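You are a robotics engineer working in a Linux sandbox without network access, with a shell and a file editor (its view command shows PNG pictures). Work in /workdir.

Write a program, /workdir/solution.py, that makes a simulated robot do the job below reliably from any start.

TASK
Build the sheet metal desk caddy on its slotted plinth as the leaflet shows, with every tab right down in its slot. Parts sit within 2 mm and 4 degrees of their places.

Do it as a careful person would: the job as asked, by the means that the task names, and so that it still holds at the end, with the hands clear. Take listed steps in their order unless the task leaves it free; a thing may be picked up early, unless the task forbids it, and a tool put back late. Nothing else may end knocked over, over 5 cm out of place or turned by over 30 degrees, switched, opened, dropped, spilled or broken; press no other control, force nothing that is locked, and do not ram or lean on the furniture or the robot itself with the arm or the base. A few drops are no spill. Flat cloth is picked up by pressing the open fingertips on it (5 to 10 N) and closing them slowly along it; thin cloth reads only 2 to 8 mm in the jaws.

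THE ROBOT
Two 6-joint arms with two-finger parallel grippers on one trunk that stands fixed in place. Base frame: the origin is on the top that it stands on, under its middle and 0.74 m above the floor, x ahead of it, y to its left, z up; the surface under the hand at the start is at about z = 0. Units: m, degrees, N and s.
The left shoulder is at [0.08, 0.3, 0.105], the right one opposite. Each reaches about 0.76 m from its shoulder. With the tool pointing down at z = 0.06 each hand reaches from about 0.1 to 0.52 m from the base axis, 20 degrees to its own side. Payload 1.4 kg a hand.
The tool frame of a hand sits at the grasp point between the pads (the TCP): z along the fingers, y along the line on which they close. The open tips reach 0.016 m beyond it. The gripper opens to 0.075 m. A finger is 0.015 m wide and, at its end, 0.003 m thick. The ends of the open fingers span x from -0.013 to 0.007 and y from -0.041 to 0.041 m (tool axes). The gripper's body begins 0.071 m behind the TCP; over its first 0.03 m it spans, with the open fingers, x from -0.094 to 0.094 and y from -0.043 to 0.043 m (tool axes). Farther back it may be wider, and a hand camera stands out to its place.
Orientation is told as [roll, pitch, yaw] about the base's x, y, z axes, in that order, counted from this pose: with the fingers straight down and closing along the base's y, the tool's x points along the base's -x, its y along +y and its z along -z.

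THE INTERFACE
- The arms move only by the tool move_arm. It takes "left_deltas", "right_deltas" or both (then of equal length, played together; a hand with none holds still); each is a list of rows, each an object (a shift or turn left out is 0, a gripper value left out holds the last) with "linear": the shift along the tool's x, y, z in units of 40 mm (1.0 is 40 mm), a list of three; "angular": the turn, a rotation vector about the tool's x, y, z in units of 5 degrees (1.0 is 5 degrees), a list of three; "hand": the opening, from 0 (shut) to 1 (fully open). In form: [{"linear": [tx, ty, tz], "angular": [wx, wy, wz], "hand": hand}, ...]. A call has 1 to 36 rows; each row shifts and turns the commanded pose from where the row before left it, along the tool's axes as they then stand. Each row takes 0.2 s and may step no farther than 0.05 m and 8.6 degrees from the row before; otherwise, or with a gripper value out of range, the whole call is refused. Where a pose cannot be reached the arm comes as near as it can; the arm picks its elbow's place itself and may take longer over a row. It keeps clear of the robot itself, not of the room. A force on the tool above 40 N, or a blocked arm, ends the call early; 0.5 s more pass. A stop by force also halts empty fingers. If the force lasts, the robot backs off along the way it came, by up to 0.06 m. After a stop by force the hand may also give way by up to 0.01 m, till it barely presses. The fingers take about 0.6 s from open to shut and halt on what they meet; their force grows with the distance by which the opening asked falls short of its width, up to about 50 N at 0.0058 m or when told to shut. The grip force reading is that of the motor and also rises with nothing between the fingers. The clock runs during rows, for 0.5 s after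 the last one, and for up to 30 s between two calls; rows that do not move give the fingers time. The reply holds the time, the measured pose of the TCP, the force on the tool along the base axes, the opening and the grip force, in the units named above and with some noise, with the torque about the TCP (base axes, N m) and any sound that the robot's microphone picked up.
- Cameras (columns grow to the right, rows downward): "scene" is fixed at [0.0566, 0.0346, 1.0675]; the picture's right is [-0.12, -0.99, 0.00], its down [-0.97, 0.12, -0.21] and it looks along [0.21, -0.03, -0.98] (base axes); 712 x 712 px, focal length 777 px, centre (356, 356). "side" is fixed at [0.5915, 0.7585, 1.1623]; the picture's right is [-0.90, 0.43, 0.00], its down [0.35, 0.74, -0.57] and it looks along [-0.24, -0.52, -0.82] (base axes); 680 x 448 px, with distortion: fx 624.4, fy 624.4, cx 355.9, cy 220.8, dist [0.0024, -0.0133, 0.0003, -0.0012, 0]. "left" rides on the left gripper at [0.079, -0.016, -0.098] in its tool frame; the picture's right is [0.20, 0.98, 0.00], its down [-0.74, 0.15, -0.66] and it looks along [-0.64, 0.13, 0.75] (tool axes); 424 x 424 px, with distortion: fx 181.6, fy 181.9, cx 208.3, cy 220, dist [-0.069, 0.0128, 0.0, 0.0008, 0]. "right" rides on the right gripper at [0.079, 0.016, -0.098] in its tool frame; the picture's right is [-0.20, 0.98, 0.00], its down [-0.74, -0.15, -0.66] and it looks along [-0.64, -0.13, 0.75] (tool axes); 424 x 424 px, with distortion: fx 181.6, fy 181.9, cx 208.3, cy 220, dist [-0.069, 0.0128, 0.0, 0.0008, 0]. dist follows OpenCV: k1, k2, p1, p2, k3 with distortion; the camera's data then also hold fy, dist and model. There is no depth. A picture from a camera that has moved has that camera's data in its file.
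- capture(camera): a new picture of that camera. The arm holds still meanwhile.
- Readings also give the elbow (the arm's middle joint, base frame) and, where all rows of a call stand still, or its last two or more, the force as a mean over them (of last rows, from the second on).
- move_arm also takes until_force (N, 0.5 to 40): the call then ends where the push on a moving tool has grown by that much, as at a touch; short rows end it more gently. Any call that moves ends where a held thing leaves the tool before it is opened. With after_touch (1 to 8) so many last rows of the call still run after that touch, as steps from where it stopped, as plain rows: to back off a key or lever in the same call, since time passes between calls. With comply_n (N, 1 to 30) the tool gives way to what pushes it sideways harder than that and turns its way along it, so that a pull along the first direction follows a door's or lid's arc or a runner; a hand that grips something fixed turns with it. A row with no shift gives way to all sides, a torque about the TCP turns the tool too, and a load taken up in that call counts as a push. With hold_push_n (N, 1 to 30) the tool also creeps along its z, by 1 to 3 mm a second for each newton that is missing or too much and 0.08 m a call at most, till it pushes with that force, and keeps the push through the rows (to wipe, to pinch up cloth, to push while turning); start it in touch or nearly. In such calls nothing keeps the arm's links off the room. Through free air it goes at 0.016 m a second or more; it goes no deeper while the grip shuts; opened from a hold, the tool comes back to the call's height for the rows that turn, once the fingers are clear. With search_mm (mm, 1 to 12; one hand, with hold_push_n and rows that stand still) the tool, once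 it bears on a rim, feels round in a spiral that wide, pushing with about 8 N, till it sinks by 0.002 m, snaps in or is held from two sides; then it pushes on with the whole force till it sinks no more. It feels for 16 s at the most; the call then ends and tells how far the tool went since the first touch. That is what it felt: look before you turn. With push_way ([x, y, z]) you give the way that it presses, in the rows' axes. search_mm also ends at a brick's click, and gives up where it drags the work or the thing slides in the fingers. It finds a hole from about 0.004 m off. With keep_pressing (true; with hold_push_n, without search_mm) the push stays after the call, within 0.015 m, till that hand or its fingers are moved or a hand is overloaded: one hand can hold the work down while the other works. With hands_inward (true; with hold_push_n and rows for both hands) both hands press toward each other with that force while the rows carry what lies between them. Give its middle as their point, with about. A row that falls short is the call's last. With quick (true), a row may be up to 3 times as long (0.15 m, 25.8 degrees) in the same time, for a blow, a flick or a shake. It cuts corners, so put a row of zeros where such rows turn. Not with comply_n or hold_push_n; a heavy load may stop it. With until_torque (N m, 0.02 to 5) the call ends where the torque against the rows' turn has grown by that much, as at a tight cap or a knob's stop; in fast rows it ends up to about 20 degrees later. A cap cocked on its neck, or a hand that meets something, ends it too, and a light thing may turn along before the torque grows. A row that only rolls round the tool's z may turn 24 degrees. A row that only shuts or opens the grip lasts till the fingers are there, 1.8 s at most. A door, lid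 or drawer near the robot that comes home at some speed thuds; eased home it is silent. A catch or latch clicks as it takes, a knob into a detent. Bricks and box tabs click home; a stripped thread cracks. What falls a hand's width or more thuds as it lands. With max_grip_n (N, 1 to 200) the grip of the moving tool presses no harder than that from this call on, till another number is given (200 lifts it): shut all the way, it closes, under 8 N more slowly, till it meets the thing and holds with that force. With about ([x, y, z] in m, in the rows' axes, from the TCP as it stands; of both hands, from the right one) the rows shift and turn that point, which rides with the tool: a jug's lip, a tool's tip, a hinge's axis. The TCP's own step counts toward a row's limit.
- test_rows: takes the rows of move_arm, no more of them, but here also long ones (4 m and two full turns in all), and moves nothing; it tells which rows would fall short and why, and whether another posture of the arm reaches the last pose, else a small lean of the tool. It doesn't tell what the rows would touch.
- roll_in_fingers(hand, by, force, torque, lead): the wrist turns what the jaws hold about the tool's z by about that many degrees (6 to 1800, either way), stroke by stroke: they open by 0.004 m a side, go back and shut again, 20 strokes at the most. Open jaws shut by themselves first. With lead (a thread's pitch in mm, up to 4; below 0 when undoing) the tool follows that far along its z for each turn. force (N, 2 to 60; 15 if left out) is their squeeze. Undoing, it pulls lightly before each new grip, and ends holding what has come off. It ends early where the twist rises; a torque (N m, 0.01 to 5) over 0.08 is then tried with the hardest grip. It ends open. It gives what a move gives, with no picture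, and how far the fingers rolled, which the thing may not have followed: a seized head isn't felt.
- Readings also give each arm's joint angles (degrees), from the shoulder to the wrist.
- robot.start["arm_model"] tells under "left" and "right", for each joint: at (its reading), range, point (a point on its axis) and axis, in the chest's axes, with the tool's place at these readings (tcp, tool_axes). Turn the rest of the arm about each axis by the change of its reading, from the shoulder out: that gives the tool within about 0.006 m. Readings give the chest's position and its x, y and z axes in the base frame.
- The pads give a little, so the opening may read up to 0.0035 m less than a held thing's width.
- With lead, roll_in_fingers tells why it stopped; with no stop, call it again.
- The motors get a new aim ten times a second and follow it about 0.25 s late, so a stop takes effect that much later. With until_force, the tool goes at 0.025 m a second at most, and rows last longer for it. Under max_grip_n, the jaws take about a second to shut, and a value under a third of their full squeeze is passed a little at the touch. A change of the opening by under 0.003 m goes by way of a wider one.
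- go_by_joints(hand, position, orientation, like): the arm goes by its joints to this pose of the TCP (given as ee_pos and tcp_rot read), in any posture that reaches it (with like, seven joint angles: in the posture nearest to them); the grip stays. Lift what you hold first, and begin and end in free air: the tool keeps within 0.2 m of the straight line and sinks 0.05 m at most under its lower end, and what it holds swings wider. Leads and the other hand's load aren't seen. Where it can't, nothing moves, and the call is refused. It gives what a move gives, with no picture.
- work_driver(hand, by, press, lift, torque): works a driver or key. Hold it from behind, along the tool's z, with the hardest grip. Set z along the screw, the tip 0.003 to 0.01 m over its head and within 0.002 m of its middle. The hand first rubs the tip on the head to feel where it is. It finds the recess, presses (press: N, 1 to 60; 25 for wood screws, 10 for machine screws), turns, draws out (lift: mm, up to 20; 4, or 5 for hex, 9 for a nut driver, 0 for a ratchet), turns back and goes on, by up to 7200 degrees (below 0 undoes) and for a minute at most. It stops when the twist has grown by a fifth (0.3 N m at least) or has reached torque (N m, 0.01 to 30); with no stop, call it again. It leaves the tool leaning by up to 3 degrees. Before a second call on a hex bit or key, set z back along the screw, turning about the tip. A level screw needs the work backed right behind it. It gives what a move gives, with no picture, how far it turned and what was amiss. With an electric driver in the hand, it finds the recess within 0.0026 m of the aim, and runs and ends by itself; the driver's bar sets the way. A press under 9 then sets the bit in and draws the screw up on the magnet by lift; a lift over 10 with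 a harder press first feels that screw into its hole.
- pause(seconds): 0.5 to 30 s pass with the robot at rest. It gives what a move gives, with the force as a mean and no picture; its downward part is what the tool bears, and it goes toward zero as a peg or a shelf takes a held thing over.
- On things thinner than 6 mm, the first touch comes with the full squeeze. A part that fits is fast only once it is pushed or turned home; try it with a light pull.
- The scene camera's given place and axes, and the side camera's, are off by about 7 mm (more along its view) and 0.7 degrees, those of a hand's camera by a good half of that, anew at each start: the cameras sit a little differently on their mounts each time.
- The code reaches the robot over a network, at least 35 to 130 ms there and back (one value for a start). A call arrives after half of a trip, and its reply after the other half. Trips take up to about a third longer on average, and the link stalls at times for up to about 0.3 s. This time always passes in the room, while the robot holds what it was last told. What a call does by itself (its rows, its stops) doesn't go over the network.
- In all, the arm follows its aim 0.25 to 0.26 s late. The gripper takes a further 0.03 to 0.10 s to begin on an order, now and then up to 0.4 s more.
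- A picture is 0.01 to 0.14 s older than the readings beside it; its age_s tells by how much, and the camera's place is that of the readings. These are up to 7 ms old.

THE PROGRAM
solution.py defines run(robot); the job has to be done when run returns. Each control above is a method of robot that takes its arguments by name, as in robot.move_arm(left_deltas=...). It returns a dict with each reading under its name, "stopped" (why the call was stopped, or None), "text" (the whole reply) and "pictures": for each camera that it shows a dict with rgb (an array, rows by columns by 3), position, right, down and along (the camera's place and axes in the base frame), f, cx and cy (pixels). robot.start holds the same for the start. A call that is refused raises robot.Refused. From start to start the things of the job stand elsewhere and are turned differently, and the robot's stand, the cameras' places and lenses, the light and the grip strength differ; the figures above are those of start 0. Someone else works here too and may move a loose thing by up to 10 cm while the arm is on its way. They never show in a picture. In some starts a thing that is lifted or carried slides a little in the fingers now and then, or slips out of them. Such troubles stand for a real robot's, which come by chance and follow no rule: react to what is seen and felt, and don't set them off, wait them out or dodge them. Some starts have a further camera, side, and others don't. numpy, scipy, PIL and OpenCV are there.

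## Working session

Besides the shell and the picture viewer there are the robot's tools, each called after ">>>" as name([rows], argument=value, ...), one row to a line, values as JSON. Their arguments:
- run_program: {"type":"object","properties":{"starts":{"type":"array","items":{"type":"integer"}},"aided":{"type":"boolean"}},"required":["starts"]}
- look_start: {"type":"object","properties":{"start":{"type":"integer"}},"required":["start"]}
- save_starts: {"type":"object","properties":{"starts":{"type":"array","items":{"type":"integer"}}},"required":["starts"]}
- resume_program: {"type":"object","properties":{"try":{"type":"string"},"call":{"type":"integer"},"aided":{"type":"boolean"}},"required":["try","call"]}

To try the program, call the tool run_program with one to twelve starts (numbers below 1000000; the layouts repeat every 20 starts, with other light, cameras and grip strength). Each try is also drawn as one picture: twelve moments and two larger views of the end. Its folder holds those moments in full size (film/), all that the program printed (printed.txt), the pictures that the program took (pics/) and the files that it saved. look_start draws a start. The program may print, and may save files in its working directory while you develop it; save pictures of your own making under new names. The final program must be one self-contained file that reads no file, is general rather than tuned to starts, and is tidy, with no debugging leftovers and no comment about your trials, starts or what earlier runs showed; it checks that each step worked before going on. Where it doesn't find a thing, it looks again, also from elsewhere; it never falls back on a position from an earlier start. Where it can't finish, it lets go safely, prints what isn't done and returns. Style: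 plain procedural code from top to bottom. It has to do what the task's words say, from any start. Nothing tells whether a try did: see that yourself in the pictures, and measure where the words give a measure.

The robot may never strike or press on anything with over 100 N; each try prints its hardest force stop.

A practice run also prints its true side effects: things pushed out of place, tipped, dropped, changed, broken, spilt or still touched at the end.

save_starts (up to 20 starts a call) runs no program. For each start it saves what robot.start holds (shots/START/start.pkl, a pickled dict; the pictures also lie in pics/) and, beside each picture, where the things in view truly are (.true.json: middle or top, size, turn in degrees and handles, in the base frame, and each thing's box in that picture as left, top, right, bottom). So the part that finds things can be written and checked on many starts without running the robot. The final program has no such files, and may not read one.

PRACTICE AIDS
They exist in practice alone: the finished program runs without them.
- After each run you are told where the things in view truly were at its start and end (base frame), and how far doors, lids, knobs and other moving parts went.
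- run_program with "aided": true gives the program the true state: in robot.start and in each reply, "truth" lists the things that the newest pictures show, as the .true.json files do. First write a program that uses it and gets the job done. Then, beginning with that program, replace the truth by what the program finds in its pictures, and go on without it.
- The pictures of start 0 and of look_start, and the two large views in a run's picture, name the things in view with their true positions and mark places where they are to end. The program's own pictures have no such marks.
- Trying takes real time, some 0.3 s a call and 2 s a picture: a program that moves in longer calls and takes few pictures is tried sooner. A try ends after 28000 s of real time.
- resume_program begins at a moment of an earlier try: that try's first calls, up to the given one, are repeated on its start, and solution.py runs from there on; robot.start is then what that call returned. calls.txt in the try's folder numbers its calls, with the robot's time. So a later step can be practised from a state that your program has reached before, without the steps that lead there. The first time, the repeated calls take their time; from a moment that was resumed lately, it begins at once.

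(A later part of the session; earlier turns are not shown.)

```bash
cd /workdir; cat src/h_job.py
```

```text
# ---------------------------------------------------------------- handling a part

# The joints that a lift leaves still are turned this far and back, so their friction always ends on one side.
SHAKE = np.array([0.6, 0, 0, 0, -0.9, 0.9]) * DEG


def assembly_of(job):
    return [(MODEL[PLINTH], SAME)] + [(MODEL[name], inv(job["pose"][PLINTH]) @ job["pose"][name]) for name in job["placed"]]


def move_assembly(job, plinth):
    change = plinth @ inv(job["pose"][PLINTH])
    for name in [PLINTH] + job["placed"]:
        job["pose"][name] = change @ job["pose"][name]


def best_fit(view, members, guess, known, screens, near, far):
    """The best fit from the guess and the near starts, and from the far ones until one matches well."""
    fits = [fit_body(view, members, guess, known, screens, (3, 2, 1.5, 1.2), start) for start in [guess, *near]]
    for start in far:
        if max(fit["share"] for fit in fits) > 0.8:
            break
        fits.append(fit_body(view, members, guess, known, screens, start=start))
    most = max(fit["count"] for fit in fits)
    return max(fits, key=lambda fit: fit["match"] * (fit["count"] > 0.6 * most))


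def see_held(job, view, screens=NO_SOLIDS):
    """Measures how the held part sits in the fingers; gives its fit, or None where it isn't there.

    What an earlier, fuller view told is kept, unless the part has plainly slid since.
    """
    held = job["held"]
    members, screens = [(MODEL[held["name"]], SAME)], np.concatenate([view["screens"], screens])
    to_camera, place = inv(job[held["hand"]]["mount"]), inv(held["grasp"])
    fit = best = held.get("best")
    if best:
        give = inv(moved_to(spread(0.1, 0.1), inv(to_camera) @ best["pose"]))
        fit = fit_body(view, members, best["pose"], inv(2 * inv(best["info"]) + give), screens, (2, 1.5, 1.2))
    if not best or fit["match"] < 0.9 * held["match"]:
        slides = sorted(itertools.product((0, -3, 3, -7, 7), (0, 3, -3, 7, -7, 13), (0, -8, 8, -18, 18)),
                        key=lambda slide: norm(np.array(slide)))
        starts = [to_camera @ shift(x * MM, 0, z * MM) @ turn(1, angle * DEG) @ place for x, z, angle in slides]
        pinched = moved_to(spread(np.array([4, 0.6, 4]), np.array([0.7, 4, 0.7])), place)
        fresh = best_fit(view, members, to_camera @ place, pinched, screens, starts[1:9], starts[9::2])
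        print("DEV fresh %.2f %.2f %d" % (fresh["match"], fresh["share"], fresh["count"]), fit and "was %.2f" % fit["match"])
        if not best or (fresh["match"] > fit["match"] + 0.1 and fresh["count"] > 0.9 * fit["count"]):
            fit = held["best"] = fresh
    held["match"] = fit["match"]
    print("DEV held %.2f %.2f %d" % (fit["match"], fit["share"], fit["count"]), dev(untwist(inv(to_camera) @ fit["pose"] @ inv(place))))
    if fit["share"] < 0.55 or fit["count"] < 20:
        return None
    held["grasp"] = inv(fit["pose"]) @ to_camera
    return fit


def see_assembly(job, view, screens):
    """Measures where the plinth stands; gives its fit, or None where it isn't near its last place."""
    plinth = job["pose"][PLINTH]
    guess = inv(view["pose"]) @ plinth
    starts = [guess @ shift(x * MM, y * MM) for x, y in itertools.product((0, -5, 5), repeat=2)]
    fit = best_fit(view, assembly_of(job), guess, resting(plinth, 4, 1.5, 2, 0.5),
                   np.concatenate([view["screens"], screens]), [], starts)
    print("DEV asm %.2f %.2f %d" % (fit["match"], fit["share"], fit["count"]), dev(untwist(inv(guess) @ fit["pose"])))
    if fit["share"] < 0.55 or fit["count"] < 30:
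        return None
    return fit


def dev(v):
    return np.round(np.r_[v[:3] / MM, v[3:] / DEG], 2)


def jaw_opening(job, hand, name, way, width):
    """The opening that keeps the fingers farthest from both the part and its neighbours along a way."""
    gaps, room = np.arange(LOOSE, SPARE + 0.1 * MM, 0.5 * MM), surroundings(job, hand, [name])
    free = [min(gap, clearance(job[hand], way, width + 2 * gap, room).min()) for gap in gaps]
    print("DEV gap", gaps[np.argmax(free)] / MM, max(free) / MM)
    return width + 2 * gaps[np.argmax(free)]


def pick(job, name, plan):
    """Takes a part off the table."""
    hand, grasp, width = plan["hand"], plan["grasp"], plan["width"]
    arm, planned, model = job[hand], job["pose"][name], MODEL[name]
    way = way_out(arm, planned @ grasp)
    if not (park(job, other_hand(hand)) and travel(job, hand, way[-1], jaw_opening(job, hand, name, way, width))):
        job["failed"][name].append(planned @ grasp)
        raise Setback("the hand found no way to it")
    for _ in range(3):
        view = look(job, hand)
        near = [other for other in loose_parts(job) if other in job["pose"] and norm((job["pose"][other] - planned)[:3, 3]) < 0.2]
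        fit = note_parts(job, view, near).get(name)
        if not fit:
            job["failed"][name].append(planned @ grasp)
            raise Setback("it doesn't show where it was")
        seen = min((view["pose"] @ fit["pose"] @ turn(2, k * 2 * np.pi / model["turns"]) for k in range(model["turns"])),
                   key=lambda pose: apart(pose, planned))
        print("DEV pick %.2f %.2f" % (fit["score"], fit["share"]), dev(untwist(inv(planned) @ seen)))
        way = way_out(arm, seen @ grasp, 0.5 * DEG)
        if (norm((seen - planned)[:3, 3]) > 0.015 or apart(seen, planned) > 0.06 or np.isnan(way).any()
                or clearance(arm, way, width + 2 * LOOSE, surroundings(job, hand, [name])).min() < -1 * MM):
            raise Setback("things don't stand as they did")
        if short_of(arm, way[-1]) < 7 * MM:
            break
        play(job, hand, way[-1:])
    stopped = play(job, hand, way[:2:-1]) or play(job, hand, way[2::-1], until_force=14)
    print("DEV down", dev(untwist(inv(seen @ grasp) @ tool_of(arm))))
    if short_of(arm, way[0]) > 3 * MM and not stopped:
        play(job, hand, way[:1], until_force=10)
        print("DEV down", dev(untwist(inv(seen @ grasp) @ tool_of(arm))))
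    if short_of(arm, way[0]) < 7 * MM:
        set_jaws(job, hand, 0)
        if arm["opening"] > EMPTY and abs(arm["opening"] - width) < 5 * MM:
            job["held"] = dict(name=name, hand=hand, grasp=inv(seen) @ tool_of(arm), width=width)
            job["held"]["grasp"] = grasp @ twist(untwist(inv(grasp) @ job["held"]["grasp"]) * [1, 0, 1, 0, 1, 0])
            del job["pose"][name]
            rise(job, hand, LIFT + 4 * MM)
            print("DEV lifted", arm["opening"])
            if see_held(job, look(job, hand)):
                return
            bear_down(job, hand, LIFT + 4 * MM)
            job["held"], job["pose"][name] = None, seen
        set_jaws(job, hand, max(jaw_opening(job, hand, name, way, width), arm["opening"] + 2 * LOOSE))
    play(job, hand, way[1:])
    job["failed"][name].append(seen @ grasp)
    job["upset"] = True
    raise Setback("the fingers didn't get hold of it")


def in_seat_frame(job, view, name, part):
    """A fitted part's pose in the frame of its nearest seat, as the same picture shows the plinth."""
    plinth = see_assembly(job, view, MODEL[name]["planes"] @ inv(part["pose"]))
    if not plinth:
        raise Setback("the plinth doesn't show where it was")
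    move_assembly(job, at_rest(view, plinth["pose"], SAME, PLINTH_TOP))
    poses = inv(plinth["pose"] @ inv(job["pose"][PLINTH]) @ seats(job, name)) @ part["pose"]
    return poses[np.argmax(poses[:, 0, 0])]


def sight(job):
    """The held part's pose in the frame of its seat, from a new picture."""
    held = job["held"]
    name, arm = held["name"], job[held["hand"]]
    view = look(job, held["hand"])
    part = see_held(job, view, built_solids(job) @ view["pose"])
    if not part:
        raise Setback("it doesn't show in the fingers as it did")
    pose = in_seat_frame(job, view, name, part)
    held["anchor"] = pose @ held["grasp"] @ inv(tool_of(arm))
    held["eye"] = unit((pose @ inv(part["pose"]))[:3, 3] - [0, 0, MODEL[name]["height"] / 3])
    print("DEV sight", dev(untwist(pose)), "tips", (tab_offsets(name, pose).mean(0) / MM).round(2), "F", arm["force"])
    return pose


def felt(job):
    """The held part's pose in the frame of its seat, by the readings since the last picture."""
    held = job["held"]
    return held["anchor"] @ tool_of(job[held["hand"]]) @ inv(held["grasp"])


def posture_for(job, pose):
    """The joint angles that bring the held part to a pose in the frame of its seat."""
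    held = job["held"]
    q = joints_for(job[held["hand"]]["base"], inv(held["anchor"]) @ pose @ held["grasp"])
    if np.isnan(q).any():
        raise Setback("the arm doesn't reach its seat")
    return q


def tab_offsets(name, pose):
    """How far the tabs' tips are from their places, for a pose in the seat's frame."""
    return apply(pose, MODEL[name]["tips"]) - MODEL[name]["tips"]


def is_seated(name, pose):
    """Whether a pose in the seat's frame is that of a part with every tab right down."""
    offsets = tab_offsets(name, pose)
    return np.abs(offsets[:, :2]).max() < 2.5 * MM and offsets[:, 2].max() < 2.5 * MM and tilt_of(pose) < 2.5 * DEG


def is_near(pose, mm, degrees):
    """Whether a pose in the seat's frame lies so near to straight over the slots."""
    return norm(pose[:2, 3]) < mm * MM and norm(untwist(pose)[3:]) < degrees * DEG


def bear_down(job, hand, drop, force=2.0):
    """Lowers a hand by drop, and on in short steps until it bears on something with about this force."""
    arm, stalls = job[hand], 0
    for step in [drop] + [3.5 * MM] * 12:
        before = tool_of(arm)[2, 3]
        if rise(job, hand, -step, pace=4 * MM):
            break
        stalls = stalls + 1 if before - tool_of(arm)[2, 3] < 1 * MM else 0
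        print("DEV   bear %.1f sank %.1f" % (step / MM, (before - tool_of(arm)[2, 3]) / MM), arm["force"])
        if arm["force"][2] > force + 7 or stalls > force / 2.5 + (arm["force"][2] < force):
            break


def ease_off(job, hand):
    """Takes a hand's weight off what it bears on, without lifting it."""
    arm = job[hand]
    level = tool_of(arm)[2, 3]
    for _ in range(6):
        if arm["force"][2] < 2 or tool_of(arm)[2, 3] > level + 0.4 * MM:
            break
        rise(job, hand, max(2.5, arm["force"][2] - 2) * MM)


def hover(job):
    """Brings the held part from beside its seat to just over its slots."""
    hand, pose = job["held"]["hand"], sight(job)
    if not is_near(pose, 25, 20):
        raise Setback("it isn't beside its seat")
    for tries in range(4):
        if play(job, hand, [posture_for(job, shift(z=TAB + (8 if tries == 0 else 5) * MM))], pace=5 * MM):
            break
        print("DEV hover", dev(untwist(felt(job))))
        if is_near(felt(job), 1.5, 1.5) and felt(job)[2, 3] < TAB + 9 * MM:
            break


def tap_in(job):
    """Sets the held part down on its slots, correcting each miss by sight, until it sits in them."""
    held = job["held"]
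    name, hand, arm = held["name"], held["hand"], job[held["hand"]]
    # The pictures tell the slots' place only to a fraction of a millimetre; each miss rules out a little more.
    aims = np.array(list(itertools.product(np.arange(-2, 2.1, 0.2), repeat=2))) * MM
    odds = 1 / (1 + (norm(aims + 0.35 * MM * unit(held["eye"][:2])) / (0.8 * MM)) ** 2) ** 2
    window = np.exp(-(cdist(aims, aims) / (0.8 * MM)) ** 2)
    drop = felt(job)[2, 3] - TAB + 3 * MM
    for misses in range(14):
        bear_down(job, hand, drop)
        pose = sight(job)
        for force in (5, 8, 11):
            if not is_near(pose, 8, 6) or is_seated(name, pose) or tab_offsets(name, pose)[:, 2].mean() > TAB - 2.5 * MM:
                break
            play(job, hand, [posture_for(job, shift(z=pose[2, 3] - 2 * MM))])
            bear_down(job, hand, 2 * MM, force)
            pose = sight(job)
        if is_seated(name, pose):
            print("DEV seated after", misses, "misses")
            return
        if not is_near(pose, 8, 6):
            break
        tips = tab_offsets(name, pose)
        # The tabs stand on the plinth, which settles what the picture leaves open along its line of sight.
        height = (tips[:, 2].min() + tips[:, 2].mean()) / 2
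        miss = (tips.mean(0) + np.clip(TAB - height, -1.5 * MM, 1.5 * MM) * 0.7 * held["eye"] / held["eye"][2])[:2]
        odds *= 1 - 0.7 * np.exp(-(np.abs(aims - miss).max(1) / (0.5 * MM)) ** 4)
        step = 0.7 * (aims[np.argmax(window @ odds)] - miss)
        tabs = shift(*(MODEL[name]["tips"] + tips).mean(0))
        lift = max(TAB - height, 0) + max(arm["force"][2], 0) / 0.8 * MM + 9 * MM
        q = posture_for(job, shift(*step, lift) @ tabs @ twist(np.r_[0, 0, 0, -0.6 * untwist(pose)[3:]]) @ inv(tabs) @ pose)
        print("DEV miss", (miss / MM).round(2), "step", (step / MM).round(2), "lift %.1f" % (lift / MM))
        play(job, hand, [q + SHAKE], pace=5 * MM)
        for _ in range(4):
            if felt(job)[2, 3] < max(pose[2, 3], TAB) + 2 * MM:
                rise(job, hand, 4 * MM)
        drop = felt(job)[2, 3] - max(pose[2, 3], TAB - 1 * MM) + 1 * MM
        print("DEV   up", dev(untwist(felt(job))))
        play(job, hand, [joints_for(arm["base"], shift(z=-5 * MM) @ tool_of(arm)) - SHAKE], pace=3 * MM)
    job["failed"][name].append(tool_of(arm))
    raise Setback("its tabs didn't find their slots")


def release(job):
    """Lets go of the held part where it stands, and draws the hand off it."""
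    held = job["held"]
    name, hand, arm = held["name"], held["hand"], job[held["hand"]]
    ease_off(job, hand)
    way = way_out(arm, tool_of(arm), -1.5 * DEG)
    way = np.vstack([arm["q"], way[1:][np.isfinite(way[1:, 0])]])
    job["held"], job["pose"][name] = None, tool_of(arm) @ inv(held["grasp"])
    set_jaws(job, hand, jaw_opening(job, hand, name, way, held["width"]))
    play(job, hand, way)


def check_seat(job, hand, name):
    """Makes sure by a picture that a part which the hand has just left sits in its slots."""
    view = look(job, hand)
    seat = min(seats(job, name), key=lambda pose: apart(pose, job["pose"][name]))
    screens = np.concatenate([view["screens"], built_solids(job) @ view["pose"]])
    guess = inv(view["pose"]) @ job["pose"][name]
    starts = [guess @ shift(x * MM, y * MM, z * MM) for z in (0, 4, 8) for x, y in ((0, 0), (3, 0), (-3, 0), (0, 3), (0, -3))]
    part = best_fit(view, [(MODEL[name], SAME)], guess, spread(3, 2), screens, starts[5::5], starts)
    print("DEV left %.2f %.2f %d" % (part["match"], part["share"], part["count"]))
    if part["share"] < 0.55:
        job["upset"] = True
        raise Setback("it doesn't show in its seat")
    pose = in_seat_frame(job, view, name, part)
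    print("DEV check", dev(untwist(pose)), (tab_offsets(name, pose).mean(0) / MM).round(2))
    seat = min(seats(job, name), key=lambda pose: apart(pose, seat))
    if not is_seated(name, pose):
        job["pose"][name] = seat @ pose
        raise Setback("it came out of its slots again")
    job["pose"][name] = seat
    job["placed"].append(name)


def seat_part(job, seat):
    """Carries the held part to its seat and leaves it there."""
    held = job["held"]
    name, hand, arm = held["name"], held["hand"], job[held["hand"]]
    if not travel(job, hand, leaned_out(arm, staging(job, name, seat) @ held["grasp"], 0.5 * DEG)):
        job["failed"][name].append(seat @ held["grasp"])
        raise Setback("the hand found no way to its seat")
    try:
        hover(job)
        tap_in(job)
    except Setback:
        if job["held"]:
            rise(job, hand, max(0, seat[2, 3] + LIFT + 8 * MM - (tool_of(arm) @ inv(held["grasp"]))[2, 3]))
        raise
    release(job)
    check_seat(job, hand, name)


def put_down(job, spot):
    """Stands or lays the held part on the table."""
    held = job["held"]
    name, hand, arm = held["name"], held["hand"], job[held["hand"]]
    if not travel(job, hand, leaned_out(arm, shift(z=LIFT) @ spot @ held["grasp"], 0.5 * DEG)):
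        job["failed"][name].append(spot @ held["grasp"])
        raise Setback("the hand found no way to a free place")
    see_held(job, look(job, hand))
    for height in (8 * MM, 4 * MM):
        play(job, hand, [leaned_out(arm, shift(z=height) @ spot @ held["grasp"], -1.5 * DEG)], pace=6 * MM)
    bear_down(job, hand, 6 * MM)
    job["upset"] |= tilt_of(spot) > 10 * DEG
    release(job)


def fetch(job, name):
    """Finds a part and takes it in a hand."""
    for hand in HANDS:
        park(job, hand)
    locate_parts(job)
    if name not in job["pose"]:
        raise Stuck(f"the {name} is nowhere to be seen")
    plan = plan_part(job, name)
    if not plan:
        raise Stuck(f"no grasp takes the {name} to its seat")
    print("DEV plan", name, plan["hand"], plan["width"], dev(untwist(plan["grasp"] @ FINGERS_DOWN)), plan["seat"], "t", job["reply"]["clock"])
    pick(job, name, plan)


def build_in(job, name):
    """Takes one part from wherever it is to its seat."""
    for _ in range(16):
        try:
            if not job["held"]:
                fetch(job, name)
            plan = plan_part(job, name)
            if not plan:
                raise Stuck(f"there is no place to put the {name}")
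            print("DEV goes to", plan["seat"], plan["pose"][:3, 3].round(3), "%.1f" % plan["cost"])
            if plan["seat"]:
                return seat_part(job, plan["pose"])
            put_down(job, plan["pose"])
        except Setback as reason:
            print(f"The {name}: {reason}.")
    raise Stuck(f"the {name} won't go into its seat")


def run(robot):
    job = set_out(robot)
    try:
        survey(job)
        for name in DESIGN:
            build_in(job, name)
    except Stuck as reason:
        print("Not done:", reason)
    for hand in HANDS:
        park(job, hand)
```

```bash
cd /workdir; cat src/g_move.py
```

```text
# ---------------------------------------------------------------- moving

EMPTY = 0.45 * MM


class Setback(Exception):
    """A step didn't work, but may with another try."""


class Stuck(Exception):
    """The job can't go on."""


def take_readings(job, reply):
    for hand in HANDS:
        arm = job[hand]
        arm["q"] = joints_for(arm["base"], read_tool(reply, hand)) + arm["offsets"]
        arm["opening"] = reply[hand + "_grip_width"]
        arm["force"] = np.array(reply[hand + "_ft_force"])
    job["reply"] = reply
    return reply["stopped"]


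def tool_of(arm):
    return tool_at(arm["base"], arm["q"])


def held_by(job, hand):
    return job["held"] if job["held"] and job["held"]["hand"] == hand else None


def send(job, hand, rows, **options):
    """Plays rows and watches the hand's load; gives why they were stopped, or None."""
    stopped = None
    for start in range(0, len(rows), 36):
        stopped = take_readings(job, job["robot"].move_arm(**{hand + "_deltas": rows[start:start + 36]}, **options))
        if stopped:
            print("DEV stopped", stopped)
            take_readings(job, job["robot"].pause(seconds=0.5))
            break
    if held_by(job, hand) and job[hand]["opening"] < EMPTY:
        job["held"], job["upset"] = None, True
        print("DEV slipped at", tool_of(job[hand])[:3, 3], job["reply"]["clock"])
        rise(job, hand, 0.04)
        raise Setback("it slipped out of the fingers")
    return stopped


def play(job, hand, route, pace=0.03, opening=None, **options):
    """Moves an arm through these postures, slowly near each of them."""
    arm = job[hand]
    path = [arm["q"]]
    for goal in route:
        start, marks = path[-1], [1e-9]
        length = 8 * lengths(arm, np.linspace(start, goal, 9)).max()
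        while len(marks) == 1 or marks[-1] < length:
            marks.append(marks[-1] + min(pace, 0.012 + 0.4 * min(marks[-1], length - marks[-1])))
        path += [start + (goal - start) * mark / marks[-1] for mark in marks[1:]]
    poses = tool_at(arm["base"], np.array(path) - arm["offsets"])
    steps = [untwist(inv(a) @ b) for a, b in zip(poses, poses[1:])]
    rows = [{"linear": (step[:3] / 0.04).tolist(), "angular": (step[3:] / (5 * DEG)).tolist()} for step in steps]
    if opening is not None:
        rows[0]["hand"] = float(min(opening / FULL_OPENING, 1))
    return send(job, hand, rows, **options)


def rise(job, hand, step, **options):
    """Moves a hand straight up, or down, as far as its arm can."""
    arm = job[hand]
    q = leaned_out(arm, shift(z=step) @ tool_of(arm), -1.5 * DEG)
    return "out of reach" if np.isnan(q).any() else play(job, hand, [q], **options)


def set_jaws(job, hand, opening):
    send(job, hand, [{"hand": float(min(opening / FULL_OPENING, 1))}, {}, {}])


def short_of(arm, q):
    """How far an arm's tool is from where it would be in this posture."""
    return apart(tool_of(arm), tool_at(arm["base"], q))


def travel(job, hand, goal, opening=None):
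    """Takes an arm through free air to a posture; tells whether it got there."""
    arm, held = job[hand], held_by(job, hand)
    room = surroundings(job, hand, [job["held"]["name"]] if job["held"] else [])
    load = held and (MODEL[held["name"]]["hull"], inv(held["grasp"]))
    route = None if np.isnan(goal).any() else find_route(arm, arm["q"], goal, max(arm["opening"], opening or 0), room, load)
    if route is None:
        print("DEV no route", hand, np.degrees(goal).round())
        return False
    stopped = play(job, hand, route, opening=opening)
    print("DEV travel", hand, len(route), dev(untwist(inv(tool_at(arm["base"], goal)) @ tool_of(arm))))
    job["upset"] |= bool(stopped)
    return not stopped and short_of(arm, goal) < 0.02


def park(job, hand):
    goal = PARK + [(22 if hand == "left" else -15) * DEG, 0, 0, 0, 0, 0]
    return np.abs(job[hand]["q"] - goal).max() < 10 * DEG or travel(job, hand, goal)


def other_hand(hand):
    return HANDS[1 - HANDS.index(hand)]


# ---------------------------------------------------------------- looking

def look(job, camera):
    """A new picture, with its camera's true pose, the solids in front of it and the pixels to disregard."""
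    view = make_view(job["robot"].capture(camera=camera)["pictures"][camera])
    if camera in HANDS:
        arm = job[camera]
        view["joints"] = joints_for(arm["base"], view["pose"] @ inv(arm["nominal"]))
        view["pose"] = tool_at(arm["base"], view["joints"] + arm["offsets"]) @ arm["mount"]
    else:
        view["pose"] = job["scene fix"] @ view["pose"]
    return with_robot(job, view, camera)


def with_robot(job, view, camera):
    solids, balls = [*FITTINGS], []
    for hand in HANDS:
        arm = job[hand]
        if hand == camera:
            solids += list(apply(view["pose"] @ inv(arm["mount"]), hand_solids(arm["opening"])[:7]))
        else:
            solids += list(apply(tool_of(arm), hand_solids(arm["opening"])))
            balls += list(np.c_[arm_balls(arm["base"], arm["q"])])
    view["robot"] = shade(view, solids, balls)
    view["screens"] = planes_of(apply(inv(view["pose"]), np.array(solids[len(FITTINGS):])))
    return view


def hidden_from(job, view, pale=False):
    """The pixels in which no loose part is to be looked for."""
    solids = [] if job["leaflet"] is None else list(apply(job["leaflet"], LEAFLET))
    if pale and PLINTH in job["pose"]:
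        solids += [apply(job["pose"][name], MODEL[name]["hull"]) for name in [PLINTH] + job["placed"]]
    return view["robot"] | shade(view, solids)


def in_clear_view(view, hidden, points):
    """Which of these points show well enough for a part to be recognised there."""
    eye = view["pose"][:3, 3]
    seen = apply(inv(view["pose"]), points)
    pixels = project(view, seen)
    columns, rows = np.clip(pixels.round().astype(int), 0, np.array(hidden.shape[::-1]) - 1).T
    return (in_picture(view, pixels, 8) & ~hidden[rows, columns] & (seen[:, 2] > 0.02)
            & (eye[2] > 0.55 * norm(points - eye)))


def at_rest(view, T, rest, level=0.0):
    """The resting pose nearest to a pose seen in the camera's frame, along its line of sight."""
    eye, pose = view["pose"][:3, 3], view["pose"] @ T @ inv(rest)
    spot = eye + (pose[:3, 3] - eye) * (level - eye[2]) / (pose[2, 3] - eye[2])
    return shift(*spot) @ turn(2, yaw_of(pose)) @ rest


def loose_parts(job):
    return [name for name in DESIGN if name not in job["placed"] and not (job["held"] and job["held"]["name"] == name)]


def note_parts(job, view, names):
    """Brings the places of these loose parts up to date; gives the fits of those that show."""
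    fits = {}
    for name in names:
        hidden, rests = hidden_from(job, view, DESIGN[name]["hue"] is None), MODEL[name]["rests"]
        fit = find_part(view, name, hidden, view["screens"], rests if job["upset"] else rests[:1])
        if fit and fit["score"] > 0.85 and fit["share"] > 0.6:
            fits[name] = fit
            job["pose"][name] = at_rest(view, fit["pose"], fit["rest"])
            y = job["pose"][name][1, 3]
            job["sides"] = min(job["sides"][0], y - 0.12), max(job["sides"][1], y + 0.14)
        elif name in job["pose"] and in_clear_view(view, hidden, apply(job["pose"][name], MODEL[name]["cloud"])).mean() > 0.9:
            print("DEV lost", name, fit and (fit["score"], fit["share"]))
            del job["pose"][name]
    return fits


def lookouts(job, hand):
    """Postures high over the table that are free now, and the hand camera's poses in them."""
    arm, chance = job[hand], np.random.default_rng(0)
    bearing, radius, height, lean, roll = chance.uniform((-2, 0.12, 0.14, -0.5, -1.9), (2, 0.44, 0.2, 0.15, 1.9), (900, 5)).T
    T = turn(2, bearing) @ turn(1, lean) @ turn(0, chance.normal(0, 0.2, 900)) @ turn(2, roll) @ FINGERS_DOWN
    T[:, :3, 3] = np.c_[arm["base"][0] + radius * np.cos(bearing), arm["base"][1] + radius * np.sin(bearing), height]
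    q = joints_for(arm["base"], T)
    q = q[reachable(arm, q, 6 * DEG)]
    q = q[clearance(arm, q, FULL_OPENING, dict(surroundings(job, hand), floor=0.1)) > 0.022]
    return q, tool_at(arm["base"], q) @ arm["mount"]


def in_sight(cameras, points):
    """For each hand camera's pose, which points would lie in the part of its picture that the fingers leave free."""
    x, y, z = np.moveaxis(apply(inv(cameras), points), -1, 0)
    return ((np.abs(x) < 0.9 * z) & (y > -0.95 * z) & (y < -0.1 * z)
            & (cameras[:, 2:3, 3] > 0.58 * np.sqrt(x * x + y * y + z * z)))


def look_around(job, notice):
    """Shows notice new pictures, of the table's least seen places first, until it is content."""
    places = np.array(list(itertools.product(np.arange(-0.03, 0.62, 0.03), np.arange(-0.63, 0.64, 0.03), [0.03])))
    interest = np.ones(len(places))
    camera, visited = "scene", []
    for _ in range(20):
        view = look(job, camera)
        if notice(view):
            return True
        hidden = hidden_from(job, view)
        interest *= np.where(in_clear_view(view, cv2.dilate(hidden.astype(np.uint8), np.ones((15, 15))) > 0, places), 0.15, 1)
        if job["leaflet"] is not None:
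            interest *= outside(planes_of(apply(job["leaflet"], LEAFLET)), places * [1, 1, 0.2]) > 0
        if camera != "scene":
            camera = "scene"
            continue
        choices = []
        for hand in HANDS:
            q, cameras = lookouts(job, hand)
            choices += list(zip(in_sight(cameras, places) @ interest, itertools.repeat(hand), map(tuple, q)))
        for _, hand, q in [choice for choice in sorted(choices, reverse=True) if choice[2] not in visited][:6]:
            visited.append(q)
            if park(job, other_hand(hand)) and travel(job, hand, np.array(q), FULL_OPENING):
                camera = hand
                break
    return False


def locate_parts(job):
    """Looks where the loose parts are now, and searches for any whose place is unknown."""
    def notice(view):
        note_parts(job, view, [name for name in loose_parts(job) if "joints" not in view or name not in job["pose"]])
        return all(name in job["pose"] for name in loose_parts(job))

    return look_around(job, notice)


def calibrate(job):
    """Finds how far the joints truly stand from their readings, from views of the plinth."""
    sightings = []
    for hand in HANDS:
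        arm, used = job[hand], []
        q, cameras = lookouts(job, hand)
        corners = apply(job["pose"][PLINTH], MODEL[PLINTH]["hull"][1::2] * 0.8)
        merit = in_sight(cameras, corners).sum(1) - 8 * norm(cameras[:, :3, 3] - corners.mean(0))
        while len(used) < 7 and sum(s[0] == hand for s in sightings) < 3:
            novelty = np.min([norm(q - u) for u in used], 0) if used else 0
            used.append(q[np.argmax(merit + np.minimum(novelty, 1.8) - 5 * (novelty == 0))])
            if travel(job, hand, used[-1]):
                view = look(job, hand)
                fit = find_plinth(view)
                print("DEV calib", hand, np.degrees(used[-1]).round(), fit and fit["count"])
                if fit and fit["count"] > 100:
                    sightings.append((hand, view["joints"], fit["pose"]))
        park(job, hand)
    if not sightings:
        raise Stuck("the hand cameras don't see the plinth")

    def misses(v):
        plinth = shift(v[12], v[13], PLINTH_TOP) @ turn(2, v[14])
        rows = [v[:12] / np.tile([1.5, 0.6, 0.6, 2.5, 1.5, 3.5], 2) / DEG / 2]
        for hand, q, seen in sightings:
            camera = tool_at(job[hand]["base"], q + v[:12].reshape(2, 6)[HANDS.index(hand)]) @ job[hand]["mount"]
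            rows.append(untwist(inv(plinth) @ camera @ seen) / np.repeat([1.5 * MM, 0.4 * DEG], 3) / 2)
        return np.concatenate(rows)

    v = np.r_[np.zeros(12), job["pose"][PLINTH][:2, 3], yaw_of(job["pose"][PLINTH])]
    for loss in ("soft_l1", "cauchy"):
        v = least_squares(misses, v, loss=loss, x_scale=0.01).x
    print("DEV offsets", np.degrees(v[:12]).round(1), v[12:14].round(4), np.degrees(v[14]).round(1), "worst", np.abs(misses(v)[12:]).reshape(-1, 6).max(1).round(1))
    for hand, offsets in zip(HANDS, v[:12].reshape(2, 6)):
        job[hand]["offsets"] = offsets
    take_readings(job, job["reply"])
    job["pose"][PLINTH] = shift(v[12], v[13], PLINTH_TOP) @ turn(2, v[14])


def set_out(robot):
    """The job's state, as far as the start tells it."""
    job = {"robot": robot, "pose": {}, "placed": [], "held": None, "failed": {name: [] for name in DESIGN},
           "upset": False, "leaflet": None, "sides": (-0.5, 0.52), "scene fix": SAME}
    for hand in HANDS:
        view = make_view(robot.start["pictures"][hand])
        nominal = inv(read_tool(robot.start, hand)) @ view["pose"]
        mount, share = find_mount(view, nominal, robot.start[hand + "_grip_width"])
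        job[hand] = dict(base=SHOULDER[hand], offsets=np.zeros(6), nominal=nominal, mount=mount if share > 0.5 else nominal)
    take_readings(job, robot.start)
    return job


def survey(job):
    """Raises the arms, finds the leaflet and the plinth, and brings arms and cameras into one frame."""
    view = with_robot(job, make_view(job["robot"].start["pictures"]["scene"]), "scene")
    job["leaflet"] = find_leaflet(view, view["robot"])
    for hand in HANDS:
        arm = job[hand]
        play(job, hand, [leaned_out(arm, shift(-0.06, 0, 0.035) @ tool_of(arm))])
        park(job, hand)

    def notice(view):
        if job["leaflet"] is None:
            job["leaflet"] = find_leaflet(view, view["robot"])
        fit = find_plinth(view)
        if fit:
            job["pose"][PLINTH] = at_rest(view, fit["pose"], SAME, PLINTH_TOP)
        return fit

    if not look_around(job, notice):
        raise Stuck("the plinth is nowhere to be seen")
    calibrate(job)
    view = look(job, "scene")
    fit = find_plinth(view)
    if fit:
        seen, plinth = view["pose"] @ fit["pose"], job["pose"][PLINTH]
        job["scene fix"] = shift(*plinth[:3, 3]) @ turn(2, yaw_of(plinth) - yaw_of(seen)) @ shift(*-seen[:3, 3])
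        view["pose"] = job["scene fix"] @ view["pose"]
        leaflet = find_leaflet(view, with_robot(job, view, "scene")["robot"])
        job["leaflet"] = job["leaflet"] if leaflet is None else leaflet
```

```bash
cd /workdir; cat runs/017_start1/printed.txt | cut -c1-200 | sed -n '150,330p'; wc -l runs/017_start1/printed.txt; ls runs/017_start1
```

```text
[117] DEV   bear 7.9 sank 4.1 [1.4 0.7 4.2]
[118] DEV   bear 3.5 sank 0.0 [2.3 1.5 6.6]
[119] DEV held 0.54 0.77 72 [-0.02 -0.    0.03  0.    0.01 -0.08]
[119] DEV asm 0.82 0.96 382 [ 1.2  -0.26 -1.58  0.23 -0.23 -0.01]
[119] DEV sight [-1.36 -0.91  9.22 -0.39 -0.1   0.11] tips [-1.34 -0.96  9.22] F [2.3 1.5 6.6]
[119] DEV miss [-0.59 -1.07] step [0.83 0.75] lift 17.2
[120] DEV   up [ 0.27  2.01 16.55  0.08  0.51 -0.28]
[122] DEV   bear 8.3 sank 7.2 [0.4 0.2 2.2]
[123] DEV   bear 3.5 sank -0.0 [0.2 0.7 4.8]
[124] DEV held 0.56 0.74 71 [ 0.02 -0.02 -0.02  0.   -0.03  0.03]
[124] DEV asm 0.80 0.94 372 [ 0.92 -0.61 -1.49  0.22 -0.28  0.01]
[124] DEV sight [ 0.35 -0.1   9.21  0.09 -0.15 -0.08] tips [ 0.37 -0.08  9.21] F [0.2 0.7 4.8]
[124] DEV miss [ 1.13 -0.19] step [-0.51  0.14] lift 15.0
[125] DEV   up [-1.22  1.36 14.87  0.16  0.72 -0.14]
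[127] DEV   bear 6.7 sank 4.5 [2.2 1.5 3.5]
[128] DEV   bear 3.5 sank 0.3 [-0.5 -0.6  3.6]
[129] DEV held 0.57 0.78 75 [ 0.02  0.01  0.01 -0.01  0.02  0.01]
[129] DEV asm 0.82 0.95 347 [ 0.87 -0.34 -1.59  0.27 -0.27  0.02]
[129] DEV sight [ 0.   -0.56  9.13  0.08  0.12  0.16] tips [-0.01 -0.55  9.13] F [-0.5 -0.6  3.6]
[129] DEV miss [ 0.69 -0.65] step [-0.2   0.59] lift 13.5
[130] DEV   up [-0.8   0.8  14.05  0.06  0.57 -0.31]
[132] DEV   bear 5.9 sank 4.4 [-0.3  1.3  0.2]
[133] DEV   bear 3.5 sank 4.0 [-0.8  0.2  0.3]
[134] DEV   bear 3.5 sank 1.0 [ 1.4 -0.5  2.3]
[135] DEV held 0.54 0.76 67 [-0.09  0.    0.06 -0.03  0.   -0.05]
[135] DEV asm 0.83 0.96 378 [ 1.63  0.   -1.37  0.26 -0.24  0.06]
[135] DEV sight [-1.11 -0.05  1.17  0.05  0.34 -0.02] tips [-1.16 -0.05  1.17] F [ 1.4 -0.5  2.3]
[135] DEV seated after 6 misses
[136] DEV gap 8.0 8.0
[139] DEV left 0.68 0.94 120
[139] DEV asm 0.73 0.90 413 [-0.23 -1.   -1.32  0.23 -0.18 -0.16]
[139] DEV check [ 0.02 -0.15  0.61 -0.17 -0.38 -0.35] [ 0.07 -0.17  0.61]
[139] ==== BUILD middle pen tube cpu 28
[140] DEV travel right 1 [-2.77 -0.34  1.9  -0.63 -0.21 -0.4 ]
[141] DEV stage 5 9 1.2352328168021307
[141] DEV plan middle pen tube left 0.032 [  0.     0.91  64.94  -5.89  -5.89 -89.86] True t 204.4
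[141] DEV gap 8.0 8.0
[142] DEV travel left 1 [ 2.08  2.94 -3.31 -0.49 -0.14 -0.89]
[143] DEV pick 1.00 0.99 [-1.85  1.04 -1.41 -0.05  0.26 -0.21]
[145] DEV down [-1.08 -0.68  1.49 -0.16 -0.22  0.52]
[147] DEV lifted 0.0313
[148] DEV fresh 0.75 0.85 125 None
[148] DEV held 0.75 0.85 125 [-0.37 -0.02  0.33  0.02  0.02 -0.13]
[148] DEV stage 5 2 1.1936197
[148] DEV goes to True [0.373 0.014 0.018] 1.2
[149] DEV travel left 2 [-1.72 -1.09 -3.55 -0.12 -0.22 -0.17]
[150] DEV fresh 0.60 0.86 126 was 0.60
[150] DEV held 0.60 0.85 125 [-0.05  0.    0.    0.03 -0.01 -0.07]
[150] DEV asm 0.72 0.90 276 [-1.64  1.84 -1.06  0.14 -0.02 -0.02]
[150] DEV sight [-0.22 12.28 26.85 -0.27 -0.26  0.23] tips [-0.18 12.24 26.85] F [-2.1  2.4 -1.6]
[151] DEV hover [ 0.35  1.39 16.8  -0.02 -0.07 -0.2 ]
[152] DEV   bear 11.8 sank 3.8 [ 0.4 -0.7  2. ]
[153] DEV   bear 3.5 sank 1.7 [ 1.  -1.5  2.5]
[154] DEV   bear 3.5 sank 2.0 [ 1.4 -1.7  4.6]
[155] DEV   bear 3.5 sank 1.4 [ 1.1 -1.8  7.6]
[156] DEV   bear 3.5 sank 0.2 [ 1.8 -2.2  9.1]
[157] DEV held 0.60 0.86 127 [ 0.05 -0.01 -0.07 -0.02 -0.03  0.01]
[157] DEV asm 0.61 0.83 189 [-1.36 -0.07 -0.94 -0.19  0.09  0.23]
[157] DEV sight [ 1.65  2.18  8.07 -0.22 -0.5  -0.3 ] tips [1.72 2.15 8.07] F [ 1.8 -2.2  9.1]
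[157] DEV miss [1.72 2.15] step [-1.21 -1.78] lift 20.4
[159] DEV   up [ 1.1   0.87 11.76  0.25  0.99 -0.5 ]
[161] DEV   bear 4.7 sank 0.2 [ 1.8 -1.3  4. ]
[162] DEV held 0.60 0.88 129 [-0.    0.   -0.01  0.02 -0.01  0.03]
[162] DEV asm 0.59 0.82 185 [-1.44 -0.01 -0.24  0.04 -0.24 -0.03]
[162] DEV sight [ 0.27  2.21  7.79  0.24  0.39 -0.31] tips [0.22 2.24 7.79] F [ 1.8 -1.3  4. ]
[162] DEV miss [0.2  2.38] step [-0.14 -1.94] lift 14.3
[163] DEV   up [ 1.69  0.43 14.69 -0.38  0.69 -0.31]
[165] DEV   bear 7.9 sank 1.9 [ 2.  -0.4  2.9]
[166] DEV   bear 3.5 sank 1.1 [1.2 0.6 2.5]
[167] DEV   bear 3.5 sank 1.0 [ 3.8 -3.   7. ]
[168] DEV held 0.58 0.83 117 [-0.04 -0.01  0.04  0.01  0.03  0.12]
[168] DEV asm 0.54 0.71 158 [-0.07  0.06 -0.2   0.15 -0.27 -0.03]
[168] DEV sight [ 0.61  0.04  6.05 -0.15 -0.26 -0.39] tips [0.64 0.02 6.05] F [ 3.8 -3.   7. ]
[168] DEV miss [0.52 0.76] step [-0.36 -0.81] lift 19.7
[169] DEV   up [ 0.8  -1.99 14.97 -0.37  0.73 -0.29]
[171] DEV   bear 9.0 sank 1.1 [ 3.  -2.7  4.2]
[172] DEV   bear 3.5 sank 0.4 [ 1.9 -1.6  5.2]
[173] DEV held 0.57 0.84 124 [-0.01  0.02  0.02  0.05 -0.   -0.03]
[173] DEV asm 0.50 0.65 152 [ 0.74 -0.25  0.68  0.32 -0.32 -0.03]
[173] DEV sight [ 0.2  -3.6   6.3  -0.47 -0.1  -0.25] tips [ 0.21 -3.67  6.3 ] F [ 1.9 -1.6  5.2]
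[173] DEV miss [ 0.08 -2.95] step [-0.06  1.78] lift 17.3
[174] DEV   up [-0.41 -2.71 12.86 -0.08  0.4  -0.23]
[176] DEV   bear 6.9 sank 6.5 [ 2.3 -1.2  2.6]
[177] DEV   bear 3.5 sank 0.6 [1.  0.6 5.4]
[178] DEV held 0.60 0.87 128 [ 0.02 -0.01 -0.03  0.01  0.   -0.03]
[178] DEV asm 0.50 0.68 157 [ 0.51  0.17  1.01  0.27 -0.27  0.04]
[178] DEV sight [-0.13 -3.41  6.29  0.15  0.38  0.12] tips [-0.19 -3.39  6.29] F [1.  0.6 5.4]
[178] DEV miss [-0.31 -2.68] step [0.22 1.6 ] lift 17.5
[179] DEV   up [ 0.81 -1.86 16.38 -0.1   0.49 -0.18]
[181] DEV   bear 10.4 sank 7.5 [ 3.2 -4.4  2.8]
[182] DEV   bear 3.5 sank 0.4 [ 2.4 -1.1  4.5]
[183] DEV held 0.60 0.86 127 [-0.02 -0.    0.01 -0.   -0.03 -0.03]
[183] DEV asm 0.51 0.66 151 [ 0.89  0.53  0.99  0.4  -0.31  0.02]
[183] DEV sight [-0.08 -1.88  6.24 -0.24 -0.38 -0.25] tips [-0.03 -1.91  6.24] F [ 2.4 -1.1  4.5]
[183] DEV miss [-0.17 -1.18] step [0.12 0.69] lift 16.4
[184] DEV   up [ 0.82 -0.96 14.23 -0.06  0.32 -0.04]
[186] DEV   bear 8.2 sank 1.5 [ 1.8 -2.2  2.9]
[187] DEV   bear 3.5 sank 0.3 [ 2.2 -1.5  4.1]
[188] DEV held 0.61 0.85 125 [ 0.06 -0.01 -0.04 -0.    0.06  0.06]
[188] DEV asm 0.52 0.68 153 [ 1.28 -0.17  0.69  0.19 -0.44  0.03]
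[188] DEV sight [-0.29 -2.22  6.46 -0.43 -0.12 -0.01] tips [-0.28 -2.28  6.46] F [ 2.2 -1.5  4.1]
[188] DEV miss [-0.42 -1.56] step [0.29 0.95] lift 15.7
[189] DEV   up [ 1.27 -0.71 13.08 -0.29  0.79 -0.22]
[191] DEV   bear 7.1 sank 4.4 [ 3.4 -2.7  4.7]
[192] DEV   bear 3.5 sank 0.3 [ 2.3 -1.4  4.3]
[193] DEV held 0.60 0.86 126 [-0.08  0.03  0.07 -0.   -0.06 -0.08]
[193] DEV asm 0.54 0.74 168 [ 0.42  0.71  0.85  0.59 -0.27 -0.2 ]
[193] DEV sight [ 0.12 -1.66  6.04 -0.05  0.06  0.24] tips [ 0.11 -1.67  6.04] F [ 2.3 -1.4  4.3]
[193] DEV miss [-0.02 -0.95] step [0.01 0.52] lift 16.3
[194] DEV   up [ 2.    0.06 11.7   0.    0.67  0.07]
[196] DEV   bear 5.7 sank 2.3 [ 2.7 -4.4  1.8]
[197] DEV   bear 3.5 sank 0.6 [ 1.4 -1.3  3.7]
[198] DEV held 0.58 0.85 125 [ 0.03 -0.01 -0.01  0.01  0.02 -0.  ]
[198] DEV asm 0.55 0.75 168 [ 0.4  -0.02  0.26  0.37 -0.21  0.07]
[198] DEV sight [-0.04 -0.02  6.08  0.45  0.43  0.18] tips [-0.1   0.05  6.08] F [ 1.4 -1.3  3.7]
[198] DEV miss [-0.22  0.77] step [ 0.15 -0.68] lift 15.6
[199] DEV   up [ 1.41  0.11 14.86  0.22  0.43 -0.11]
[201] DEV   bear 8.9 sank 1.9 [-1.2  2.7  1.9]
[202] DEV   bear 3.5 sank 0.2 [ 4.3 -2.9  4.9]
[203] DEV held 0.55 0.81 119 [ 0.04 -0.01 -0.04  0.01  0.08  0.06]
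[203] DEV asm 0.42 0.56 132 [-0.5  -0.02 -0.65  0.3   0.07 -0.09]
[203] DEV sight [ 2.71  0.44 13.26  0.14 -1.07 -0.07] tips [ 2.86  0.46 13.27] F [ 4.3 -2.9  4.9]
[203] DEV miss [ 2.98 -0.24] step [-2.09  0.03] lift 15.1
[205] DEV   up [-0.91  0.81 18.26  0.27  1.02 -0.22]
[207] DEV   bear 6.0 sank 0.3 [ 2.4 -1.9  3.8]
[208] DEV held 0.61 0.87 128 [-0.02  0.02  0.03  0.   -0.05 -0.03]
[208] DEV asm 0.44 0.60 164 [ 0.19 -0.2   0.09  0.15 -0.29  0.16]
[208] DEV sight [-1.9  -0.45 12.81  0.03  0.82 -0.18] tips [-2.02 -0.44 12.81] F [ 2.4 -1.9  3.8]
[208] DEV miss [-1.89 -1.13] step [1.33 0.65] lift 13.8
[209] DEV   up [ 0.54 -0.12 20.09 -0.18  0.82 -0.07]
[211] DEV   bear 8.3 sank 1.1 [ 2.5 -2.3  4.3]
[212] DEV   bear 3.5 sank 0.7 [-2.1  3.6  1.3]
[213] DEV   bear 3.5 sank 0.1 [ 0.5 -0.2  4. ]
[214] DEV held 0.58 0.85 125 [ 0.03 -0.01 -0.05 -0.03 -0.03  0.01]
[214] DEV asm 0.44 0.60 151 [ 0.2  -0.2  -0.36  0.26 -0.27 -0.02]
[214] DEV sight [-1.16 -1.1  12.43 -0.34 -0.06  0.12] tips [-1.15 -1.15 12.43] F [ 0.5 -0.2  4. ]
[214] DEV miss [-1.02 -1.85] step [0.71 1.16] lift 14.0
[215] DEV   up [ 1.6   0.22 15.74  0.01  0.65 -0.18]
[217] DEV   bear 4.3 sank 0.2 [ 1.6 -2.1  3.9]
[218] DEV held 0.59 0.86 126 [-0.    0.    0.01  0.03  0.03  0.04]
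[218] DEV asm 0.41 0.55 131 [-0.36 -0.54 -0.45  0.2  -0.13 -0.1 ]
[219] The middle pen tube: the plinth doesn't show where it was.
[219] DEV stage 5 2 1.2079672
[219] DEV goes to True [0.371 0.012 0.018] 1.2
[220] DEV travel left 1 [-1.29 -0.73  3.05  0.57  0.61 -0.24]
[221] DEV held 0.63 0.88 129 [ 0.01  0.03 -0.01 -0.03 -0.03 -0.1 ]
[221] DEV asm 0.39 0.53 163 [ 1.71 -1.5   0.4   0.27  0.03  0.19]
[222] The middle pen tube: the plinth doesn't show where it was.
[222] DEV stage 5 2 1.2023675
[222] DEV goes to True [0.371 0.012 0.018] 1.2
[223] DEV travel left 1 [ 0.49 -0.13 -0.7   0.2   0.24  0.05]
[224] DEV held 0.62 0.88 129 [-0.05  0.    0.02 -0.01 -0.03 -0.02]
[224] DEV asm 0.36 0.51 163 [ 0.74 -1.15 -0.85  0.45 -0.02  0.03]
[225] The middle pen tube: the plinth doesn't show where it was.
[225] DEV stage 5 2 1.2020293
[225] DEV goes to True [0.371 0.012 0.018] 1.2
[226] DEV travel left 1 [-0.82  1.01 -2.54 -0.39 -0.18  0.22]
[227] DEV held 0.58 0.87 128 [ 0.01 -0.02 -0.01  0.01  0.05  0.03]
[227] DEV asm 0.40 0.51 171 [ 0.64 -0.87  0.26 -0.24 -0.01  0.27]
[228] The middle pen tube: the plinth doesn't show where it was.
[228] DEV stage 5 2 1.2024328
[228] DEV goes to True [0.371 0.012 0.018] 1.2
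[229] DEV travel left 1 [ 0.13  0.39 -1.52 -0.22 -0.12 -0.04]
[230] DEV held 0.60 0.88 129 [ 0.04  0.   -0.03 -0.01  0.04 -0.03]
[230] DEV asm 0.40 0.52 169 [ 0.96 -1.18  0.21 -0.63 -0.09  0.42]
[231] The middle pen tube: the plinth doesn't show where it was.
[231] DEV stage 5 2 1.2018589
[231] DEV goes to True [0.371 0.012 0.018] 1.2
[232] DEV travel left 1 [ 0.47 -0.   -3.23 -0.15 -0.08 -0.18]
[233] DEV held 0.58 0.88 129 [-0.03 -0.    0.02 -0.01 -0.06  0.06]
[233] DEV asm 0.38 0.53 190 [ 0.77 -1.32 -0.26 -0.88  0.14  0.42]
[234] The middle pen tube: the plinth doesn't show where it was.
[234] DEV stage 5 2 1.2073581
[234] DEV goes to True [0.371 0.012 0.018] 1.2
[235] DEV travel left 1 [ 0.13 -0.1  -1.06 -0.12 -0.05  0.08]
[236] DEV held 0.61 0.89 131 [-0.01 -0.    0.03  0.02  0.06 -0.06]
[236] DEV asm 0.38 0.53 175 [ 0.8  -0.66 -0.68 -0.73 -0.13  0.33]
[237] The middle pen tube: the plinth doesn't show where it was.
[237] DEV stage 5 2 1.2010281
[237] DEV goes to True [0.371 0.012 0.018] 1.2
[238] DEV travel left 1 [-0.49  0.51 -1.75 -0.12 -0.08 -0.08]
445 runs/017_start1/printed.txt
calls.txt
film
film.png
job_139.pkl
job_20.pkl
job_48.pkl
job_87.pkl
log.pkl
pics
printed.txt
solution.py
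```

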